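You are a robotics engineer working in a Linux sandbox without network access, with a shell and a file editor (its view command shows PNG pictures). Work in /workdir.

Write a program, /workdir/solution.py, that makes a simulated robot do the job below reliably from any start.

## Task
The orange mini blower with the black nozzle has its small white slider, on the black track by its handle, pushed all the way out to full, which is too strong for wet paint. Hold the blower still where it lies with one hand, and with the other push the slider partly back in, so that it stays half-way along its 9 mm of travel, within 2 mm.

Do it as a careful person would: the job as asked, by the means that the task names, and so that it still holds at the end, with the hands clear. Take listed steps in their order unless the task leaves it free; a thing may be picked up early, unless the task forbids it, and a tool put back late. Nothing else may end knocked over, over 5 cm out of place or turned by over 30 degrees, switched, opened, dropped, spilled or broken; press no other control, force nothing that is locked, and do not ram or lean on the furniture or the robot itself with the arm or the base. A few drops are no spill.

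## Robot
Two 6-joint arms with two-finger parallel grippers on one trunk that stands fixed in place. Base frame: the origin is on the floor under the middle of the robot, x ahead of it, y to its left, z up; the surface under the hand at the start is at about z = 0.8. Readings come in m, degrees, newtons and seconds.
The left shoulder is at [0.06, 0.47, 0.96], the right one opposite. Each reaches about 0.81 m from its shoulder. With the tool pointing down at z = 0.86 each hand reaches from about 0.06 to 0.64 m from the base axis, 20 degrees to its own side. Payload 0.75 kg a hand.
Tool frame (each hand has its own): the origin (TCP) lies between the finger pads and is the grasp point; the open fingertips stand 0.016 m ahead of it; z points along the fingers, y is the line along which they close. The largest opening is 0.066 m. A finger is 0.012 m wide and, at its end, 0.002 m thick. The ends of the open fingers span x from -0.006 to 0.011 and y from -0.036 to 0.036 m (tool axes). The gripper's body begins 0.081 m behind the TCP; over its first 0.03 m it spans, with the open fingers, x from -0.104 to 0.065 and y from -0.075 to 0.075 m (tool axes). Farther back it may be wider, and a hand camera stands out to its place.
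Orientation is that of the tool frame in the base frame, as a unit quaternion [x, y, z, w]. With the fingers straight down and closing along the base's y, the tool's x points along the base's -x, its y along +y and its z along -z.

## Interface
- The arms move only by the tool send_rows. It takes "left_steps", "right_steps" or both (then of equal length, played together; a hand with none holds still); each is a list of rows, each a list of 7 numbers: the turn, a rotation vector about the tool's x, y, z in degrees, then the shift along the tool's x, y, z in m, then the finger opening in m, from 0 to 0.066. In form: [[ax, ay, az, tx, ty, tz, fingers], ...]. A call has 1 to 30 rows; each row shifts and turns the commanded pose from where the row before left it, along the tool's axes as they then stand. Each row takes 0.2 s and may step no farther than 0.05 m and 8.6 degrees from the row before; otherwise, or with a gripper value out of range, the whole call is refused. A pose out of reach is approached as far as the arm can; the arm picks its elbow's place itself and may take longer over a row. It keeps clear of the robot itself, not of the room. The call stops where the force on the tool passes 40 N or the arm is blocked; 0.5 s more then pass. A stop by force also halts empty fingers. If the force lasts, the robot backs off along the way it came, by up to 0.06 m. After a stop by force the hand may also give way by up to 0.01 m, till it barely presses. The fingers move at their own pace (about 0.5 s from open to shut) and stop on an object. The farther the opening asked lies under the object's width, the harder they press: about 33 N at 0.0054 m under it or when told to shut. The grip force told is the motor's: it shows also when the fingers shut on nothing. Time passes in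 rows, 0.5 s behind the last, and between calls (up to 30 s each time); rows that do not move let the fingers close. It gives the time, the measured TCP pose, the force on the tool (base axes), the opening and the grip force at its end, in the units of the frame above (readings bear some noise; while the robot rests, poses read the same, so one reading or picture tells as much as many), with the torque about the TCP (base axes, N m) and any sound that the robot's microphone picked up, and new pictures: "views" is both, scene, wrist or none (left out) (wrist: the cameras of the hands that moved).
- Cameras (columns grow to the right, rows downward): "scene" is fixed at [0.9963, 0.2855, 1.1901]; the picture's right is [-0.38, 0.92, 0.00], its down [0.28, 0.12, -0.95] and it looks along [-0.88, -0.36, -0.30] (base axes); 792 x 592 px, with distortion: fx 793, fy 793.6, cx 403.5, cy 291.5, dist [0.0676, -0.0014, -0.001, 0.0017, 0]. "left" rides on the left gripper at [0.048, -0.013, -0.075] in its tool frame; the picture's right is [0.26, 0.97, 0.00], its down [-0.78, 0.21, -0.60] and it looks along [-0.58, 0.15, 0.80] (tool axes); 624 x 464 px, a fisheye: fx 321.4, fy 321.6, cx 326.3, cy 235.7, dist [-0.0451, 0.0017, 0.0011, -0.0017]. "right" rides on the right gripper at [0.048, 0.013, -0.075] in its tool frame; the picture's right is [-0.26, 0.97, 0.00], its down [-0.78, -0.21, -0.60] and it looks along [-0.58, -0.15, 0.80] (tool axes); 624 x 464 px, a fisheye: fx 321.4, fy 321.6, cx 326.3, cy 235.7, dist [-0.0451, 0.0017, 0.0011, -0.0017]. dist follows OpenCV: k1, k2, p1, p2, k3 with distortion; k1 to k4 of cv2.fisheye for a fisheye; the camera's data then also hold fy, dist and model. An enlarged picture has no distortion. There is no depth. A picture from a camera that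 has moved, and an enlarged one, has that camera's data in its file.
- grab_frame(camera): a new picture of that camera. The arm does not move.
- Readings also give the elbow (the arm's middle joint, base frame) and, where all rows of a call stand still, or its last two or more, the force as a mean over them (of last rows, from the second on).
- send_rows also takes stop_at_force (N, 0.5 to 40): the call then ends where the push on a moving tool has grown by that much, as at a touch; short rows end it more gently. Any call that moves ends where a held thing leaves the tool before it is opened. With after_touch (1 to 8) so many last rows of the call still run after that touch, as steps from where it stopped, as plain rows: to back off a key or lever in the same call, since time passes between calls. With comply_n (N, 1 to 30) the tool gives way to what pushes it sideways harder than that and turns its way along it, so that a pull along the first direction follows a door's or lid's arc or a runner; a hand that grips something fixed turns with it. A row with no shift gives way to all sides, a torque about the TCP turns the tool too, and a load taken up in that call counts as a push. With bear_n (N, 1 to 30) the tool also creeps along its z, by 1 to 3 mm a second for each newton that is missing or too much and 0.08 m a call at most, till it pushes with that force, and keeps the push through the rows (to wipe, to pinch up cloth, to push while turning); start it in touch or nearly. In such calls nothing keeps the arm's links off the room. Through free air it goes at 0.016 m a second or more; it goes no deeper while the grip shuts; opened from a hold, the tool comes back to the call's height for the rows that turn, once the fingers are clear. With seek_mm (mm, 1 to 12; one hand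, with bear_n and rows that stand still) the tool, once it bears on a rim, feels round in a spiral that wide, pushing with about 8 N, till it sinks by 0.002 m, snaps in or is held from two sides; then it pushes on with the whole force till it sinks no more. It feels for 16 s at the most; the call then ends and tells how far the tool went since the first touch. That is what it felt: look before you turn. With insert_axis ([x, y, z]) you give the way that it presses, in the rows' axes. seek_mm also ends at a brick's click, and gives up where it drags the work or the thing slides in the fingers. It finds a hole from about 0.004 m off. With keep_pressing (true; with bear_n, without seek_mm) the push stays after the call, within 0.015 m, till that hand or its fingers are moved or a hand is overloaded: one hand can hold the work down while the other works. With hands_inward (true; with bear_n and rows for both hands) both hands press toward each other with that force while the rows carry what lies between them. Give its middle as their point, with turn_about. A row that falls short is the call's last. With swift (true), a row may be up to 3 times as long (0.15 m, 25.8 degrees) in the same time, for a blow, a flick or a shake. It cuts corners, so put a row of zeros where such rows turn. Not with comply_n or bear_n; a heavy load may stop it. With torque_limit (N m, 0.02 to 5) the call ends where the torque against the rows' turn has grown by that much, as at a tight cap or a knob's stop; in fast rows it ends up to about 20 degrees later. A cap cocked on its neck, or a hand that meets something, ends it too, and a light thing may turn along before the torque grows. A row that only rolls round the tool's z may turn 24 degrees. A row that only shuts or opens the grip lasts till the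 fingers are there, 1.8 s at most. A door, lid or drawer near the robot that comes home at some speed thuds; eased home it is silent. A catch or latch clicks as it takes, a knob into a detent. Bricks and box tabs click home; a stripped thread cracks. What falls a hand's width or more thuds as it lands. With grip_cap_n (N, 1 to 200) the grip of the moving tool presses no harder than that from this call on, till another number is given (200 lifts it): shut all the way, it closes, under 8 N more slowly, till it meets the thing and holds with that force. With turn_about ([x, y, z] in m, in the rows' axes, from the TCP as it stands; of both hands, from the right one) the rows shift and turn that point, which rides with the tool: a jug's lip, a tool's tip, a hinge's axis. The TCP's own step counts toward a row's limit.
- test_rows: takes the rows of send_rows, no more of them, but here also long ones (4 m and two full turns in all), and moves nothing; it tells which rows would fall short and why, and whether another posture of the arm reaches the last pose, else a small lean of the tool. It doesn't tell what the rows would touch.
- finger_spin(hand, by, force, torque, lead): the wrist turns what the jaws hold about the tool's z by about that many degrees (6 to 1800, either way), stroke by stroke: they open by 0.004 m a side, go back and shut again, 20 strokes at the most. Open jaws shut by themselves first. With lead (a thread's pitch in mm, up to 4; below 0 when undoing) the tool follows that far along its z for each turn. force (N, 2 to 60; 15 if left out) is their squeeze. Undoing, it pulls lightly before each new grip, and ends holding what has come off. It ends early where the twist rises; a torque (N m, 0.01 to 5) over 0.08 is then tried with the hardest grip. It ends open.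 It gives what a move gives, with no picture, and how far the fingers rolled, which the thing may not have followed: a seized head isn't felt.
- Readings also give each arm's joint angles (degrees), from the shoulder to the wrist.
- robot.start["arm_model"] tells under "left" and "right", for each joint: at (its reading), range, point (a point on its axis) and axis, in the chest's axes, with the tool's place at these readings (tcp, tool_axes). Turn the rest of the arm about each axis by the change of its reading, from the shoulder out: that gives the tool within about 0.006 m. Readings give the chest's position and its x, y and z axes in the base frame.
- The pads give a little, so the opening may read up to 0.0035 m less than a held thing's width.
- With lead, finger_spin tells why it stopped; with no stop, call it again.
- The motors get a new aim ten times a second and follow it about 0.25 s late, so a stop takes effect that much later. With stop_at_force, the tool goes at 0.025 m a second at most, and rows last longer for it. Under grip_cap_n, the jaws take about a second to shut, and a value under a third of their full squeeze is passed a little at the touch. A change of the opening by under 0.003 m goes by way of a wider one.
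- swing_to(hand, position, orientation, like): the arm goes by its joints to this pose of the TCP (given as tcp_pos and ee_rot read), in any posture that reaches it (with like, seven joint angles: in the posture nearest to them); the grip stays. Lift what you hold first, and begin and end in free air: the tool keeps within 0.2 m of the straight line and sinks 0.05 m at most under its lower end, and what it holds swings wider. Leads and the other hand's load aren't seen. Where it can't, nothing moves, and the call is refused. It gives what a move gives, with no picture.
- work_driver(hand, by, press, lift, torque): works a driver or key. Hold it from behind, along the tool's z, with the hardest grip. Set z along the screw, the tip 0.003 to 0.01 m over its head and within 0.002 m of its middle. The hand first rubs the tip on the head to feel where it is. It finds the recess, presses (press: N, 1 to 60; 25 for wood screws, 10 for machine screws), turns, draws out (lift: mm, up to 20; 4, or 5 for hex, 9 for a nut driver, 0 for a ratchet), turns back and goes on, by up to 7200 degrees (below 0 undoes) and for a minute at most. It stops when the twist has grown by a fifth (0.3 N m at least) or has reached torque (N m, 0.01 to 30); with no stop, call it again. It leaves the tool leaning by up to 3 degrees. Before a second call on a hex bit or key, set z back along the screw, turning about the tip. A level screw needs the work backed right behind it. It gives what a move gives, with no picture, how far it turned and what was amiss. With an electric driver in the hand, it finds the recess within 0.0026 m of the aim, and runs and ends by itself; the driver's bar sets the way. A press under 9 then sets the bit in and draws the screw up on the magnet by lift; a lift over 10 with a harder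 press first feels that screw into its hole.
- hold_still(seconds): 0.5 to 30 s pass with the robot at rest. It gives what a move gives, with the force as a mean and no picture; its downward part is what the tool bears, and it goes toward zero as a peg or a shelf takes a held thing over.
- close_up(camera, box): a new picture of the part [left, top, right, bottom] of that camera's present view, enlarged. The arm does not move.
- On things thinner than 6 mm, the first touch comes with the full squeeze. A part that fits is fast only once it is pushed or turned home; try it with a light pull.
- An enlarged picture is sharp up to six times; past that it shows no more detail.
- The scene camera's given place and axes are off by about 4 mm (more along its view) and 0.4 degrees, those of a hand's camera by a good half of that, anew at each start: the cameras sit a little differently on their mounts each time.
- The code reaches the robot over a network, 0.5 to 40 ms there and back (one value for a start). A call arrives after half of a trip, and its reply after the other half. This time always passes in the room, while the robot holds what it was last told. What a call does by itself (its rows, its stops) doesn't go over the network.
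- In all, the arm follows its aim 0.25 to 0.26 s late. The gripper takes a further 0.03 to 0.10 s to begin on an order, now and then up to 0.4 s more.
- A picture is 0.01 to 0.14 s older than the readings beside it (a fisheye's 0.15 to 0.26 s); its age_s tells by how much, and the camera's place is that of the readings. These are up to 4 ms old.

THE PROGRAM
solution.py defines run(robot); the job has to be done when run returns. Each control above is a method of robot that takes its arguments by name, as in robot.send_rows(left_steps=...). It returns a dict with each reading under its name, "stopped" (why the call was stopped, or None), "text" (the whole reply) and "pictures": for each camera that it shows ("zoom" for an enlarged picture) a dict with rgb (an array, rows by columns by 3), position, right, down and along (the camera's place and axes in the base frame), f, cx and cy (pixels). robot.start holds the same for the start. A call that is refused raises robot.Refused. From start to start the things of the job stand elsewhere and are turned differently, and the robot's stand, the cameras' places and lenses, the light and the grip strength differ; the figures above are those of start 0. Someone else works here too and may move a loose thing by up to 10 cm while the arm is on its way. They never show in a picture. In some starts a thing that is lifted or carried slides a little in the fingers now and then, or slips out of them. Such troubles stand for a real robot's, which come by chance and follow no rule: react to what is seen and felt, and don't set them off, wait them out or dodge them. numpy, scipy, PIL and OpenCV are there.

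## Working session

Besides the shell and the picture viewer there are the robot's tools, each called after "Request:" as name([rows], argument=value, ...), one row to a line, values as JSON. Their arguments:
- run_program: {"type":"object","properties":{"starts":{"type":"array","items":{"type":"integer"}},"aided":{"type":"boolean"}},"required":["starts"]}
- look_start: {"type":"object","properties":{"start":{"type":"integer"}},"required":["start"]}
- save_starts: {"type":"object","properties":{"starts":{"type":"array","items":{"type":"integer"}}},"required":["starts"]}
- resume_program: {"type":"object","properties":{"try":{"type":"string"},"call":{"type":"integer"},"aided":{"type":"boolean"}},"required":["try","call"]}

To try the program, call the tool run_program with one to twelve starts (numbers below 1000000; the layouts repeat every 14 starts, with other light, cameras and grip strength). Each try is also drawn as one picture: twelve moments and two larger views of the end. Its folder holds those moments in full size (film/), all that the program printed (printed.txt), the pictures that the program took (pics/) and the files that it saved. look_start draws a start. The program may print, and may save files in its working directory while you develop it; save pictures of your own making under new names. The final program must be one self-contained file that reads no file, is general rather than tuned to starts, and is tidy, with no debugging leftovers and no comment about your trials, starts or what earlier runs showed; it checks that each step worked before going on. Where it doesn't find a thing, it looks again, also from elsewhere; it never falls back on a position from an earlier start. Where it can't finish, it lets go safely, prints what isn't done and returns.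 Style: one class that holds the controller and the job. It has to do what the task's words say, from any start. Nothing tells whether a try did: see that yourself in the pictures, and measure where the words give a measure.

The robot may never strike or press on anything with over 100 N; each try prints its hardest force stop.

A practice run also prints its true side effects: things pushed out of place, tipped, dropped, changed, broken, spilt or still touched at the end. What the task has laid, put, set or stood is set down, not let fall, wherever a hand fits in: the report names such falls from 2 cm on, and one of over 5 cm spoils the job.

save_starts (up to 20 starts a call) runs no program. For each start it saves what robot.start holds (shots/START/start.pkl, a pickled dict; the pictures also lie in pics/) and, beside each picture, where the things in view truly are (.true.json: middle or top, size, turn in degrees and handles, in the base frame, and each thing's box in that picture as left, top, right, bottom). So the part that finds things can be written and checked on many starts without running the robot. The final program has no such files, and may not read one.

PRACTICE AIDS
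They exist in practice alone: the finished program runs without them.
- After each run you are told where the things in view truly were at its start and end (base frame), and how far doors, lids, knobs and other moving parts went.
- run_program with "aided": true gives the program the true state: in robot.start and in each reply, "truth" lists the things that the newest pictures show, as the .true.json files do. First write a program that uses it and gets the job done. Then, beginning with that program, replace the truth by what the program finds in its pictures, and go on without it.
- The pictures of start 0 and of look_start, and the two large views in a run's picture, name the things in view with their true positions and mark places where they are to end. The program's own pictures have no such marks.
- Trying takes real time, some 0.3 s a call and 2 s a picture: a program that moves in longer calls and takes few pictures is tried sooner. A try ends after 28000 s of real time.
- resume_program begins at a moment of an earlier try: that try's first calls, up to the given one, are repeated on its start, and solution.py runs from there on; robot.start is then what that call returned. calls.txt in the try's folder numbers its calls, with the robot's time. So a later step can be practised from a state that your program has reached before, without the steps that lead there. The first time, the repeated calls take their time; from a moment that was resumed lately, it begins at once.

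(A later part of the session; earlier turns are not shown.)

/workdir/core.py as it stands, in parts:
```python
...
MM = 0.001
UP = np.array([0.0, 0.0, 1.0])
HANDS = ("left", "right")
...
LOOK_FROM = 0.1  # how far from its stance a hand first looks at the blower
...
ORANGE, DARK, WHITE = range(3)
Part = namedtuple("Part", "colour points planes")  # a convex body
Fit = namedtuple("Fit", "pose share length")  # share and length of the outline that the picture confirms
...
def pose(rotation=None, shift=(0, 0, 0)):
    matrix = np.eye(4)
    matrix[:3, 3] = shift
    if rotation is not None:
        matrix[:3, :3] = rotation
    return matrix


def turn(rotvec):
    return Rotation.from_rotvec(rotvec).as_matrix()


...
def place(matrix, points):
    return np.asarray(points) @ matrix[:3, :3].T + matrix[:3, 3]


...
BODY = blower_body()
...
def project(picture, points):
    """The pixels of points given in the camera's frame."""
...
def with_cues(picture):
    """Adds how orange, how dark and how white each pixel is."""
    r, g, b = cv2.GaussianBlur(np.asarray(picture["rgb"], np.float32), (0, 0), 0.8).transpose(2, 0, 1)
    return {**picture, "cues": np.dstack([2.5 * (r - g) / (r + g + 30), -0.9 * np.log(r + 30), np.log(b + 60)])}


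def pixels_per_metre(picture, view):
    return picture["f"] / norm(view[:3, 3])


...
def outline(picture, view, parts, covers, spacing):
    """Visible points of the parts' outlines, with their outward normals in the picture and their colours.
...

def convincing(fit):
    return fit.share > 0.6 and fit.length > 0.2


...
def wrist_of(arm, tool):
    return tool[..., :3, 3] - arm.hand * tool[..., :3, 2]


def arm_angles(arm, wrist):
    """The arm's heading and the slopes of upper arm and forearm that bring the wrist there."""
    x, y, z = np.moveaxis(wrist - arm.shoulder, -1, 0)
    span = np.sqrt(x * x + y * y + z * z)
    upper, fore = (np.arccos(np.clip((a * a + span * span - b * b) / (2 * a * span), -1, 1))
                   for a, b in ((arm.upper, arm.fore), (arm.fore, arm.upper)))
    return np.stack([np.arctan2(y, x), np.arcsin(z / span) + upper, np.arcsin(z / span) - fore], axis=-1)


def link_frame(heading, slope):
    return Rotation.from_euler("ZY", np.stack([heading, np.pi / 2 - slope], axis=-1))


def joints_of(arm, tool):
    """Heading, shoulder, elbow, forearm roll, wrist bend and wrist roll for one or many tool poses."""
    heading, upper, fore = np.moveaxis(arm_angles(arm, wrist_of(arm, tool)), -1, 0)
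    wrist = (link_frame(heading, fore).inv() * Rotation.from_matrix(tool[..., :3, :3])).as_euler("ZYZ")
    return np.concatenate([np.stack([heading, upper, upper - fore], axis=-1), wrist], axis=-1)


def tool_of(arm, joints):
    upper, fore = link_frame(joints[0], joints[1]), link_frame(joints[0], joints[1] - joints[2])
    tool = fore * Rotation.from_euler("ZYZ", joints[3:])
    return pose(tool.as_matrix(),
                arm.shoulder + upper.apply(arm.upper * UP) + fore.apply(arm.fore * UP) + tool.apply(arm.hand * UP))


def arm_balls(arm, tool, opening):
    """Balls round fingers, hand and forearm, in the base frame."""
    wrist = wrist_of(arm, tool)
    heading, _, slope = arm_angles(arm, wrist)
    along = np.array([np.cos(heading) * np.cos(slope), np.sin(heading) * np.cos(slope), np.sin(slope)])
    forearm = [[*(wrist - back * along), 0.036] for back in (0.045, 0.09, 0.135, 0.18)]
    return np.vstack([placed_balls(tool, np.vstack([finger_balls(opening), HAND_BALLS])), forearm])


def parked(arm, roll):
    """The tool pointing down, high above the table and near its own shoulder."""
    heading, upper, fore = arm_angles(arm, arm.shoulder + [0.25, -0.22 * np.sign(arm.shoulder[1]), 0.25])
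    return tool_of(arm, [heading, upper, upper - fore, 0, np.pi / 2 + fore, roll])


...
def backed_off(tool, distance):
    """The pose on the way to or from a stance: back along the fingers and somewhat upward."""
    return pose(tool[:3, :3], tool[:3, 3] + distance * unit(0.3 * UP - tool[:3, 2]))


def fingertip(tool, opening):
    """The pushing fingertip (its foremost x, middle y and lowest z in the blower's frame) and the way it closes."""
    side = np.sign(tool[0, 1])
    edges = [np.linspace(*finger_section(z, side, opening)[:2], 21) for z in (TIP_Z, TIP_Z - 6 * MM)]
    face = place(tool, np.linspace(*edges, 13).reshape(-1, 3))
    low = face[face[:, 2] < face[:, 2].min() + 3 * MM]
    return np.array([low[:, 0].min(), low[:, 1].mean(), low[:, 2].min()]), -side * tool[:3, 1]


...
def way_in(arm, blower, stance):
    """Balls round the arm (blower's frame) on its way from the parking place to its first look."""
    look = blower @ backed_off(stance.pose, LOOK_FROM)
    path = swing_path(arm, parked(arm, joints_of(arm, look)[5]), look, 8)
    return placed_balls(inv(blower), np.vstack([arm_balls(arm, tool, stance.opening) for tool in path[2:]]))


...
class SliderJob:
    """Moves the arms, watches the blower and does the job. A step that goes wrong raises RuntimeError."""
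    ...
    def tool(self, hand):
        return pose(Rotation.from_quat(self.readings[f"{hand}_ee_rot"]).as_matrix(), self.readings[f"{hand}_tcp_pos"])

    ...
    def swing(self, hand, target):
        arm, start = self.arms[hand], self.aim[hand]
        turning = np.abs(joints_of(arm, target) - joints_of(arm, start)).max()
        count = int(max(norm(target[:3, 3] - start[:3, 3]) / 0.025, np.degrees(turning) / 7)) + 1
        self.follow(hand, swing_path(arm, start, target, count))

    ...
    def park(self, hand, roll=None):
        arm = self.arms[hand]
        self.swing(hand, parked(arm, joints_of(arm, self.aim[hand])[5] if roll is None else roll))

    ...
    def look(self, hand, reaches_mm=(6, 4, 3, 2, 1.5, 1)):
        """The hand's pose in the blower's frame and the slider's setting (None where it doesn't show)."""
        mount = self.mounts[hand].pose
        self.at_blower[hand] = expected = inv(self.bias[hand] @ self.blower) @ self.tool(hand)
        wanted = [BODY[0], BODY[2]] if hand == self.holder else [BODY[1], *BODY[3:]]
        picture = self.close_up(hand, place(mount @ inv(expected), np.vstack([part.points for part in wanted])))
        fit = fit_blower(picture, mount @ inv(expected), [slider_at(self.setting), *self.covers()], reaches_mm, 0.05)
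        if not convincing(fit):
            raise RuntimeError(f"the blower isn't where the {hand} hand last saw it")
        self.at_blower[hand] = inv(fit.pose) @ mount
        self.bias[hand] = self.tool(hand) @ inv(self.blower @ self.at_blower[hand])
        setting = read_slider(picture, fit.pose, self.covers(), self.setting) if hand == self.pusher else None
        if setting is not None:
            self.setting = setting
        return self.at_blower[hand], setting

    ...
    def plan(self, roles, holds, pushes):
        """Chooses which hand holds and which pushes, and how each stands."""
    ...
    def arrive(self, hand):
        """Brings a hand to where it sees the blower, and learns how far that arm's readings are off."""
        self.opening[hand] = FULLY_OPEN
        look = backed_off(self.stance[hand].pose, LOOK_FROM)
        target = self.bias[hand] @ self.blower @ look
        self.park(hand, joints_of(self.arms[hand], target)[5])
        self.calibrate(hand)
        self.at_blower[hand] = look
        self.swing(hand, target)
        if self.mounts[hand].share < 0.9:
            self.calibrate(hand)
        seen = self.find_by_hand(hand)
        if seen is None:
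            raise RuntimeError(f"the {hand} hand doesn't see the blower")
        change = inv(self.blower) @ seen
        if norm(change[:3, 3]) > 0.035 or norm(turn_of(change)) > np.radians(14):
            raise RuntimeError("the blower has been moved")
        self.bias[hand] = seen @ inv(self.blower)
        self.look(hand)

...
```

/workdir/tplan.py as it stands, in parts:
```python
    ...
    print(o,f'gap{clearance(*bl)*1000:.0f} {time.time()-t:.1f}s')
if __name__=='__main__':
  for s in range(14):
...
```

```bash
cd /workdir && python3 - <<'E'
s=open('core.py').read()
def rep(a,b):
    global s
    assert s.count(a)==1,(a,s.count(a))
    s=s.replace(a,b)
rep('''    """The arm's heading and the slopes of upper arm and forearm that bring the wrist there."""''','''    """The heading, the upper arm's slope and the elbow's bend that bring the wrist there."""''')
rep('''np.arcsin(z / span) + upper, np.arcsin(z / span) - fore], axis=-1)''','''np.arcsin(z / span) + upper, upper + fore], axis=-1)''')
rep('''    heading, upper, fore = np.moveaxis(arm_angles(arm, wrist_of(arm, tool)), -1, 0)
    wrist = (link_frame(heading, fore).inv() * Rotation.from_matrix(tool[..., :3, :3])).as_euler("ZYZ")
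    return np.concatenate([np.stack([heading, upper, upper - fore], axis=-1), wrist], axis=-1)''','''    angles = arm_angles(arm, wrist_of(arm, tool))
    fore = link_frame(angles[..., 0], angles[..., 1] - angles[..., 2])
    return np.concatenate([angles, (fore.inv() * Rotation.from_matrix(tool[..., :3, :3])).as_euler("ZYZ")], axis=-1)''')
rep('''    heading, _, slope = arm_angles(arm, wrist)
    along = np.array([np.cos(heading) * np.cos(slope), np.sin(heading) * np.cos(slope), np.sin(slope)])''','''    heading, upper, elbow = arm_angles(arm, wrist)
    along = np.r_[np.cos(upper - elbow) * np.array([np.cos(heading), np.sin(heading)]), np.sin(upper - elbow)]''')
rep('''    heading, upper, fore = arm_angles(arm, arm.shoulder + [0.25, -0.22 * np.sign(arm.shoulder[1]), 0.25])
    return tool_of(arm, [heading, upper, upper - fore, 0, np.pi / 2 + fore, roll])''','''    heading, upper, elbow = arm_angles(arm, arm.shoulder + [0.25, -0.22 * np.sign(arm.shoulder[1]), 0.25])
    return tool_of(arm, [heading, upper, elbow, 0, np.pi / 2 + upper - elbow, roll])''')
rep('''def fingertip(tool, opening):''','''def first_look(tool):
    """The pose from which a hand bound for this stance has the whole drum in its picture."""
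    above = backed_off(tool, LOOK_FROM)
    return above @ pose(shift=[max(0, inv(above)[0, 3] - 0.02), 0, 0])


def fingertip(tool, opening):''')
rep('''    look = blower @ backed_off(stance.pose, LOOK_FROM)''','''    look = blower @ first_look(stance.pose)''')
rep('''        look = backed_off(self.stance[hand].pose, LOOK_FROM)''','''        look = first_look(self.stance[hand].pose)''')
rep('''def convincing(fit):
    return fit.share > 0.6 and fit.length > 0.2''','''def convincing(fit, length=0.2):
    return fit.share > 0.6 and fit.length > length''')
rep('''        if not convincing(fit):
            raise RuntimeError(f"the blower isn't''','''        if not convincing(fit, 0.1):
            raise RuntimeError(f"the blower isn't''')
open('core.py','w').write(s)
E
cat > t3.py <<'E'
import pickle,numpy as np
from core import *
np.set_printoptions(precision=3,suppress=True)
class R:
    def send_rows(s,**k):
        for h in HANDS:
            for row in k.get(h+'_steps',[]):
                assert norm(row[:3])<8.6 and norm(row[3:6])<.05
                s.T[h]=s.T[h]@pose(turn(np.radians(row[:3])),row[3:6])
            if h+'_steps' in k: print(h,len(k[h+'_steps']),s.T[h][:3,3],s.T[h][:3,2])
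        return {**s.start,'stopped':None}
r=R(); r.start=pickle.load(open('shots/1/start.pkl','rb'))
j=SliderJob(r); r.T={h:j.tool(h) for h in HANDS}
for h in HANDS: j.park(h)
j.blower=pose(turn(np.radians(109)*UP),[.43,-.024,.8])
j.plan([HANDS,HANDS[::-1]],j.holds,j.pushes)
for h in (j.holder,j.pusher):
    t=j.blower@first_look(j.stance[h].pose); j.park(h,joints_of(j.arms[h],t)[5]); j.swing(h,t); print(t[:3,3],t[:3,2])
E
python3 t3.py && cat core.py dev.py > solution.py
```

```text
left 7 [0.308 0.252 1.017] [ 0.018 -0.016 -1.   ]
right 10 [ 0.308 -0.252  1.017] [ 0.018  0.016 -1.   ]
right 10 [ 0.308 -0.252  1.017] [ 0.018  0.016 -1.   ]
right 12 [ 0.438 -0.061  0.933] [-0.176  0.086 -0.981]
[ 0.437 -0.063  0.935] [-0.176  0.087 -0.981]
left 27 [0.308 0.252 1.017] [ 0.018 -0.016 -1.   ]
left 12 [0.346 0.007 0.954] [ 0.377 -0.21  -0.902]
[0.345 0.011 0.954] [ 0.375 -0.202 -0.905]
```

Request:
run_program(starts=[1])

```text
start 1: the program crashed; ended at 18 s after 16 calls; force stops 0; side effects: none; picture: runs/005_start1/film.png
truly, at the start (base frame, m): mini blower middle [0.434, -0.034, 0.824], turned 109.0 degrees; blower switch middle [0.389, 0.012, 0.843], slid to 0.009 (shut 0.0, open 0.009); blower cord middle [0.496, 0.197, 0.806]; wet coaster middle [0.595, 0.205, 0.863], turned 110.0 degrees; yoghurt pot middle [0.595, 0.205, 0.83], turned 30.0 degrees; wet coaster middle [0.585, 0.335, 0.863], turned 70.0 degrees; yoghurt pot middle [0.585, 0.335, 0.83], turned 30.0 degrees; mouth tube middle [0.621, 0.021, 0.811], turned -86.0 degrees; yoghurt pot middle [0.557, -0.328, 0.83], turned 170.0 degrees
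truly, at the end (base frame, m): mini blower middle [0.434, -0.034, 0.824], turned 109.0 degrees; blower switch middle [0.389, 0.012, 0.843], slid to 0.009 (shut 0.0, open 0.009); mouth tube middle [0.621, 0.021, 0.811], turned -86.0 degrees; yoghurt pot middle [0.557, -0.328, 0.83], turned 170.0 degrees; blower cord middle [0.496, 0.197, 0.806]; oval painting middle [0.622, -0.318, 0.863], turned -105.0 degrees; wet coaster middle [0.585, 0.335, 0.863], turned 70.0 degrees; wet coaster middle [0.595, 0.205, 0.863], turned 110.0 degrees; yoghurt pot middle [0.595, 0.205, 0.83], turned 30.0 degrees; yoghurt pot middle [0.585, 0.335, 0.83], turned 30.0 degrees; blow pipe middle [0.81, 0.018, 0.81], turned -86.0 degrees; yoghurt pot middle [0.64, -0.407, 0.83], turned 50.0 degrees; blower plug middle [0.532, 0.54, 0.845], turned -90.0 degrees
truly, parts that move: blower switch slides from 0 (shut) to 9 (open) mm: 9 at the start, 9 to 9 on the way, 9 at the end
Traceback (most recent call last):
  File "solution.py", line 853, in run
    try: Dev(robot).run()
         ~~~~~~~~~~~~~~^^
  File "solution.py", line 817, in run
    self.take_hold()
    ~~~~~~~~~~~~~~^^
  File "solution.py", line 780, in take_hold
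    self.close_in(hand, self.nozzle_miss, np.array([3, 1.3, 2]) * MM)
    ~~~~~~~~~~~~~^^^^^^^^^^^^^^^^^^^^^^^^^^^^^^^^^^^^^^^^^^^^^^^^^^^^
  File "solution.py", line 756, in close_in
    now, _ = self.look(hand)
             ~~~~~~~~~^^^^^^
  File "solution.py", line 842, in look
    try: out=super().look(hand,*a,**k)
             ~~~~~~~~~~~~^^^^^^^^^^^^^
  File "solution.py", line 703, in look
    fit = fit_blower(picture, mount @ inv(expected), [slider_at(self.setting), *self.covers()], reaches_mm, 0.05)
  File "solution.py", line 835, in fit_blower
    f=_fb(picture,view,covers,reaches,td)
  File "solution.py", line 308, in fit_blower
    points, normals, colours = outline(picture, view, BODY, covers, spacing)
                               ~~~~~~~^^^^^^^^^^^^^^^^^^^^^^^^^^^^^^^^^^^^^^
  File "solution.py", line 234, in outline
    along = ((stations - starts[side]) / lengths[side])[:, None]
                                         ~~~~~~~^^^^^^
IndexError: index 22 is out of bounds for axis 0 with size 22
```

```bash
cd /workdir && cat runs/005_start1/log.txt; cat > showfits.py <<'E'
import sys,pickle,numpy as np,cv2
from core import *
def load(d):
    F=pickle.load(open(f'{d}/fits.pkl','rb'))
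    return [(p,v,[Part(*c) for c in cs],Fit(*f)) for p,v,cs,f in F]
def draw(p,v,cs,f,k=''):
    p=with_cues(p);im=np.ascontiguousarray(np.asarray(p['rgb'])[...,::-1]).copy()
    for view,col in((v,(255,120,0)),(f.pose,(0,255,0))):
        pts=outline(p,view,BODY,cs,1.5*MM)[0]
        for q in project(p,place(view,pts)): cv2.circle(im,tuple(int(round(x)) for x in q),1,col,-1)
    for c in cs:
        try: pts=outline(p,f.pose if c.colour==WHITE else v,[c],[],1.5*MM)[0]
        except Exception: continue
        if len(pts):
            for q in project(p,place(f.pose if c.colour==WHITE else v,pts)): cv2.circle(im,tuple(int(round(x)) for x in q),1,(0,255,255),-1)
    cv2.putText(im,f'{k} {f.share:.2f} {f.length:.2f}',(5,20),0,.7,(255,255,255),2)
    return im
def mont(ims,cols=3,W=624,H=480):
    out=np.zeros((-(-len(ims)//cols)*H,cols*W,3),np.uint8)
    for i,im in enumerate(ims):
        s=min(W/im.shape[1],H/im.shape[0]);im=cv2.resize(im,None,fx=s,fy=s,interpolation=cv2.INTER_AREA)[:H,:W]
        out[i//cols*H:i//cols*H+im.shape[0],i%cols*W:i%cols*W+im.shape[1]]=im
    return out
if __name__=='__main__':
    F=load(sys.argv[1]);idx=[int(a) for a in sys.argv[2:]] or range(len(F))
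    print(len(F),[F[i][0]['rgb'].shape for i in idx])
    cv2.imwrite('v/fits.png',mont([draw(*F[i],i) for i in idx],min(3,len(idx)) if len(idx)!=4 else 2))
E
python3 showfits.py runs/005_start1; ls runs/005_start1/pics
```

```text
plan hold right x-72 roll8 g52 skew30 rise8 tilts [11, 25]
cal right 0.65 [ 2.7 -2.3 -4.3]
cal right 1.0 [-0.   0.  -0.2]
 11.4 #1 r miss [-43.5   1.  101.2] ang 4.3 jump 0.9 q 0.99 0.89 s 9.00 g [66.  65.9] 0.0
plan hold right x-72 roll8 g52 skew30 rise8 tilts [11, 25]
 14.9 #2 r miss [-3.   5.2 40.1] ang 1.8 jump 4.9 q 0.90 0.50 s 9.00 g [52.4 51.9] 0.0
 16.5 #3 r miss [-0.8  2.1 21.9] ang 0.3 jump 1.3 q 0.91 0.51 s 9.00 g [52.4 51.9] 0.1
4 [(588, 792, 3), (624, 624, 3), (624, 624, 3), (624, 624, 3)]
000_left.json
000_left.png
000_right.json
000_right.png
000_scene.json
000_scene.png
004_scene.json
004_scene.png
005_zoom.json
005_zoom.png
007_zoom.json
007_zoom.png
010_zoom.json
010_zoom.png
011_right.json
011_right.png
012_zoom.json
012_zoom.png
014_zoom.json
014_zoom.png
017_zoom.json
017_zoom.png
019_zoom.json
019_zoom.png
```

View /workdir/v/fits.png

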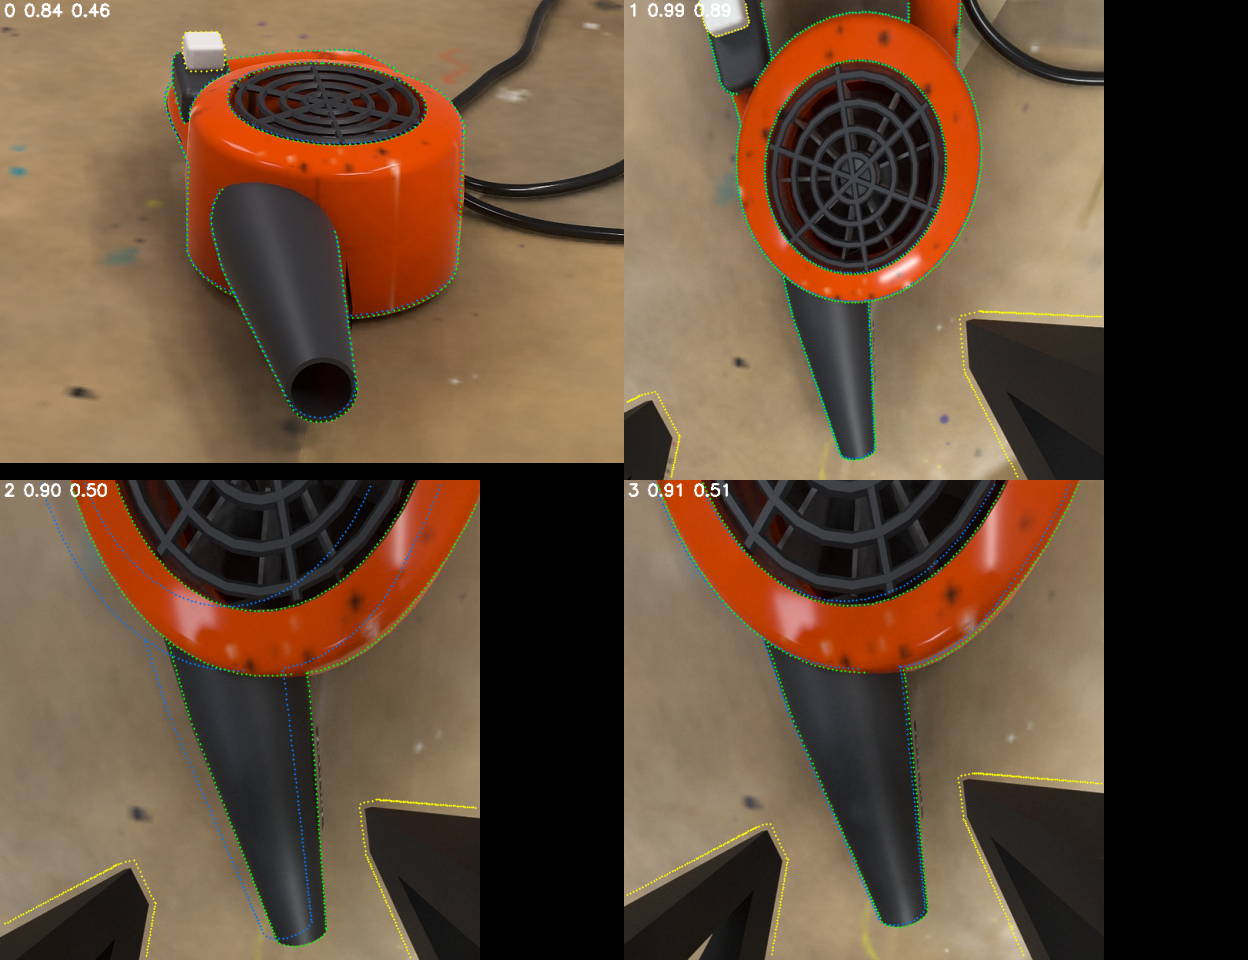

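```bash
cd /workdir && cat > ed.py <<'E'
class Ed:
    def __init__(s,f='core.py'): s.f=f; s.s=open(f).read()
    def __enter__(s): return s
    def __call__(s,a,b):
        assert s.s.count(a)==1,(a,s.s.count(a))
        s.s=s.s.replace(a,b)
    def between(s,a,b,new):
        assert s.s.count(a)==1,(a,s.s.count(a))
        i=s.s.index(a);j=s.s.index(b,i+1) if b else len(s.s)
        s.s=s.s[:i]+new+s.s[j:]
    def __exit__(s,t,*a):
        if t is None: open(s.f,'w').write(s.s)
E
python3 - <<'E'
from ed import Ed
with Ed() as rep:
    rep('''        stations = np.arange(0, starts[-1], max(spacing * pixels_per_metre(picture, view), starts[-1] / 500))
''','''        count = min(int(starts[-1] / (spacing * pixels_per_metre(picture, view))) + 1, 500)
        stations = np.linspace(0, starts[-1], count, endpoint=False)
''')
    rep('reaches_mm=(6, 4, 3, 2, 1.5, 1)','reaches_mm=(9, 7, 5, 4, 3, 2, 1.5, 1)')
E
cat core.py dev.py > solution.py
```

```text
(no output)
```

Request:
run_program(starts=[1])

```text
start 1: the program ran to its end; ended at 61 s after 48 calls; force stops 0; side effects: none; picture: runs/006_start1/film.png
truly, at the start (base frame, m): mini blower middle [0.434, -0.034, 0.824], turned 109.0 degrees; blower switch middle [0.389, 0.012, 0.843], slid to 0.009 (shut 0.0, open 0.009); blower cord middle [0.496, 0.197, 0.806]; wet coaster middle [0.595, 0.205, 0.863], turned 110.0 degrees; yoghurt pot middle [0.595, 0.205, 0.83], turned 30.0 degrees; wet coaster middle [0.585, 0.335, 0.863], turned 70.0 degrees; yoghurt pot middle [0.585, 0.335, 0.83], turned 30.0 degrees; mouth tube middle [0.621, 0.021, 0.811], turned -86.0 degrees; yoghurt pot middle [0.557, -0.328, 0.83], turned 170.0 degrees
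truly, at the end (base frame, m): mini blower middle [0.433, -0.033, 0.824], turned 109.0 degrees; blower switch middle [0.39, 0.009, 0.843], slid to 0.0046 (shut 0.0, open 0.009); blower cord middle [0.496, 0.197, 0.806]; yoghurt pot middle [0.557, -0.328, 0.83], turned 170.0 degrees; wet coaster middle [0.585, 0.335, 0.863], turned 70.0 degrees; wet coaster middle [0.595, 0.205, 0.863], turned 110.0 degrees; yoghurt pot middle [0.585, 0.335, 0.83], turned 30.0 degrees; yoghurt pot middle [0.595, 0.205, 0.83], turned 30.0 degrees; oval painting middle [0.622, -0.318, 0.863], turned -105.0 degrees; yoghurt pot middle [0.656, -0.216, 0.83], turned -70.0 degrees; blower plug middle [0.532, 0.54, 0.845], turned -90.0 degrees; mouth tube middle [0.621, 0.021, 0.811], turned -86.0 degrees
truly, parts that move: blower switch slides from 0 (shut) to 9 (open) mm: 9 at the start, 4.6 to 9 on the way, 4.6 at the end
The slider stands at 4.5 mm.
```

```bash
cd /workdir && cat runs/006_start1/log.txt; cp core.py core_v1.py
```

```text
plan hold right x-72 roll8 g52 skew30 rise8 tilts [11, 25]
cal right 0.65 [ 2.7 -2.3 -4.2]
cal right 1.0 [-0.   0.  -0.2]
 11.4 #1 r miss [-43.4   0.9 101.2] ang 4.3 jump 0.9 q 0.99 0.89 s 9.00 g [66.  65.9] 0.0
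plan hold right x-72 roll8 g52 skew30 rise8 tilts [11, 25]
 14.9 #2 r miss [-2.9  5.2 40.7] ang 1.6 jump 5.0 q 0.91 0.51 s 9.00 g [52.4 51.9] 0.1
 16.5 #3 r miss [-1.6  1.8 23. ] ang 0.5 jump 1.1 q 0.90 0.52 s 9.00 g [52.4 51.9] 0.0
 18.0 #4 r miss [-0.7  1.   8.8] ang 0.3 jump 0.6 q 0.92 0.52 s 9.00 g [52.4 51.9] 0.0
 19.6 #5 r miss [-0.3  0.3  2.4] ang 0.4 jump 0.5 q 0.93 0.51 s 9.00 g [52.4 51.9] 0.1
 20.9 #6 r miss [ 0.6  0.6 -1.9] ang 0.3 jump 0.3 q 0.94 0.46 s 9.00 g [52.4 51.9] 0.0
 24.8 #7 r miss [ 0.2 -0.2 -2.7] ang 0.4 jump 0.3 q 0.92 0.42 s 9.00 g [ 0.  23.8] 13.5
cal left 0.0 [0. 0. 0.]
cal left 0.97 [ 1.   2.1 -0.7]
 33.9 #8 l miss [ -19.9  -39.4 -101. ] ang 1.4 jump 1.2 q 0.87 0.90 s 8.88 g [66.  65.9] 0.1
plan hold right x-72 roll8 g52 skew30 rise8 tilts [11, 25]
 36.8 #9 l miss [-16.1 -22.1 -45. ] ang 0.8 jump 1.3 q 0.86 0.93 s 8.90 g [66.  65.9] 0.0
 38.6 #10 l miss [ -2.7  -6.7 -23.2] ang 0.7 jump 0.8 q 0.88 0.93 s 8.90 g [66.  65.9] 0.1
 40.0 #11 l miss [-1.5 -3.1 -7.2] ang 0.1 jump 0.7 q 0.85 0.91 s 8.89 g [66.  65.9] 0.0
 41.4 #12 l miss [-1.1 -0.8 -2.8] ang 0.1 jump 0.2 q 0.84 0.91 s 8.89 g [66.  65.9] 0.1
 42.6 #13 l miss [-0.7 -0.2  1.3] ang 0.2 jump 0.2 q 0.84 0.92 s 8.89 g [66.  65.9] 0.0
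 43.8 #14 l miss [-1.7  0.5  0.7] ang 0.4 jump 0.4 q 0.83 0.86 s 6.78 g [51.5 52.1] 0.1
 45.0 #15 l miss [-3.9  0.3  0.3] ang 0.6 jump 0.3 q 0.85 0.87 s 4.52 g [47.8 48.2] 0.0
```

View /workdir/runs/006_start1/film.png

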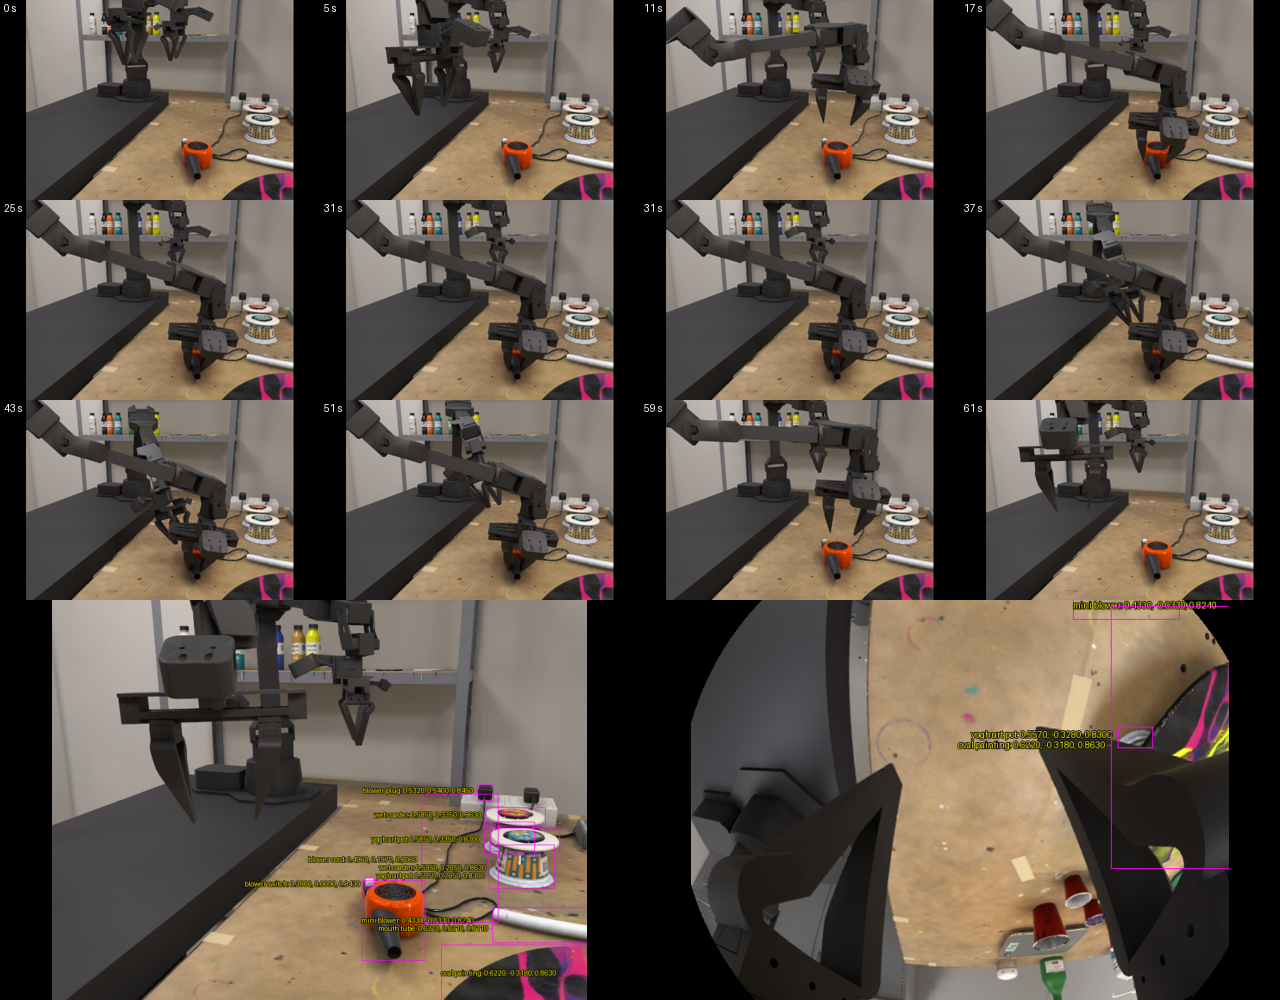

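```bash
cd /workdir && python3 showfits.py runs/006_start1 7 8 12 13 14 15
```

```text
16 [(624, 624, 3), (624, 624, 3), (624, 624, 3), (624, 624, 3), (624, 624, 3), (624, 624, 3)]
```

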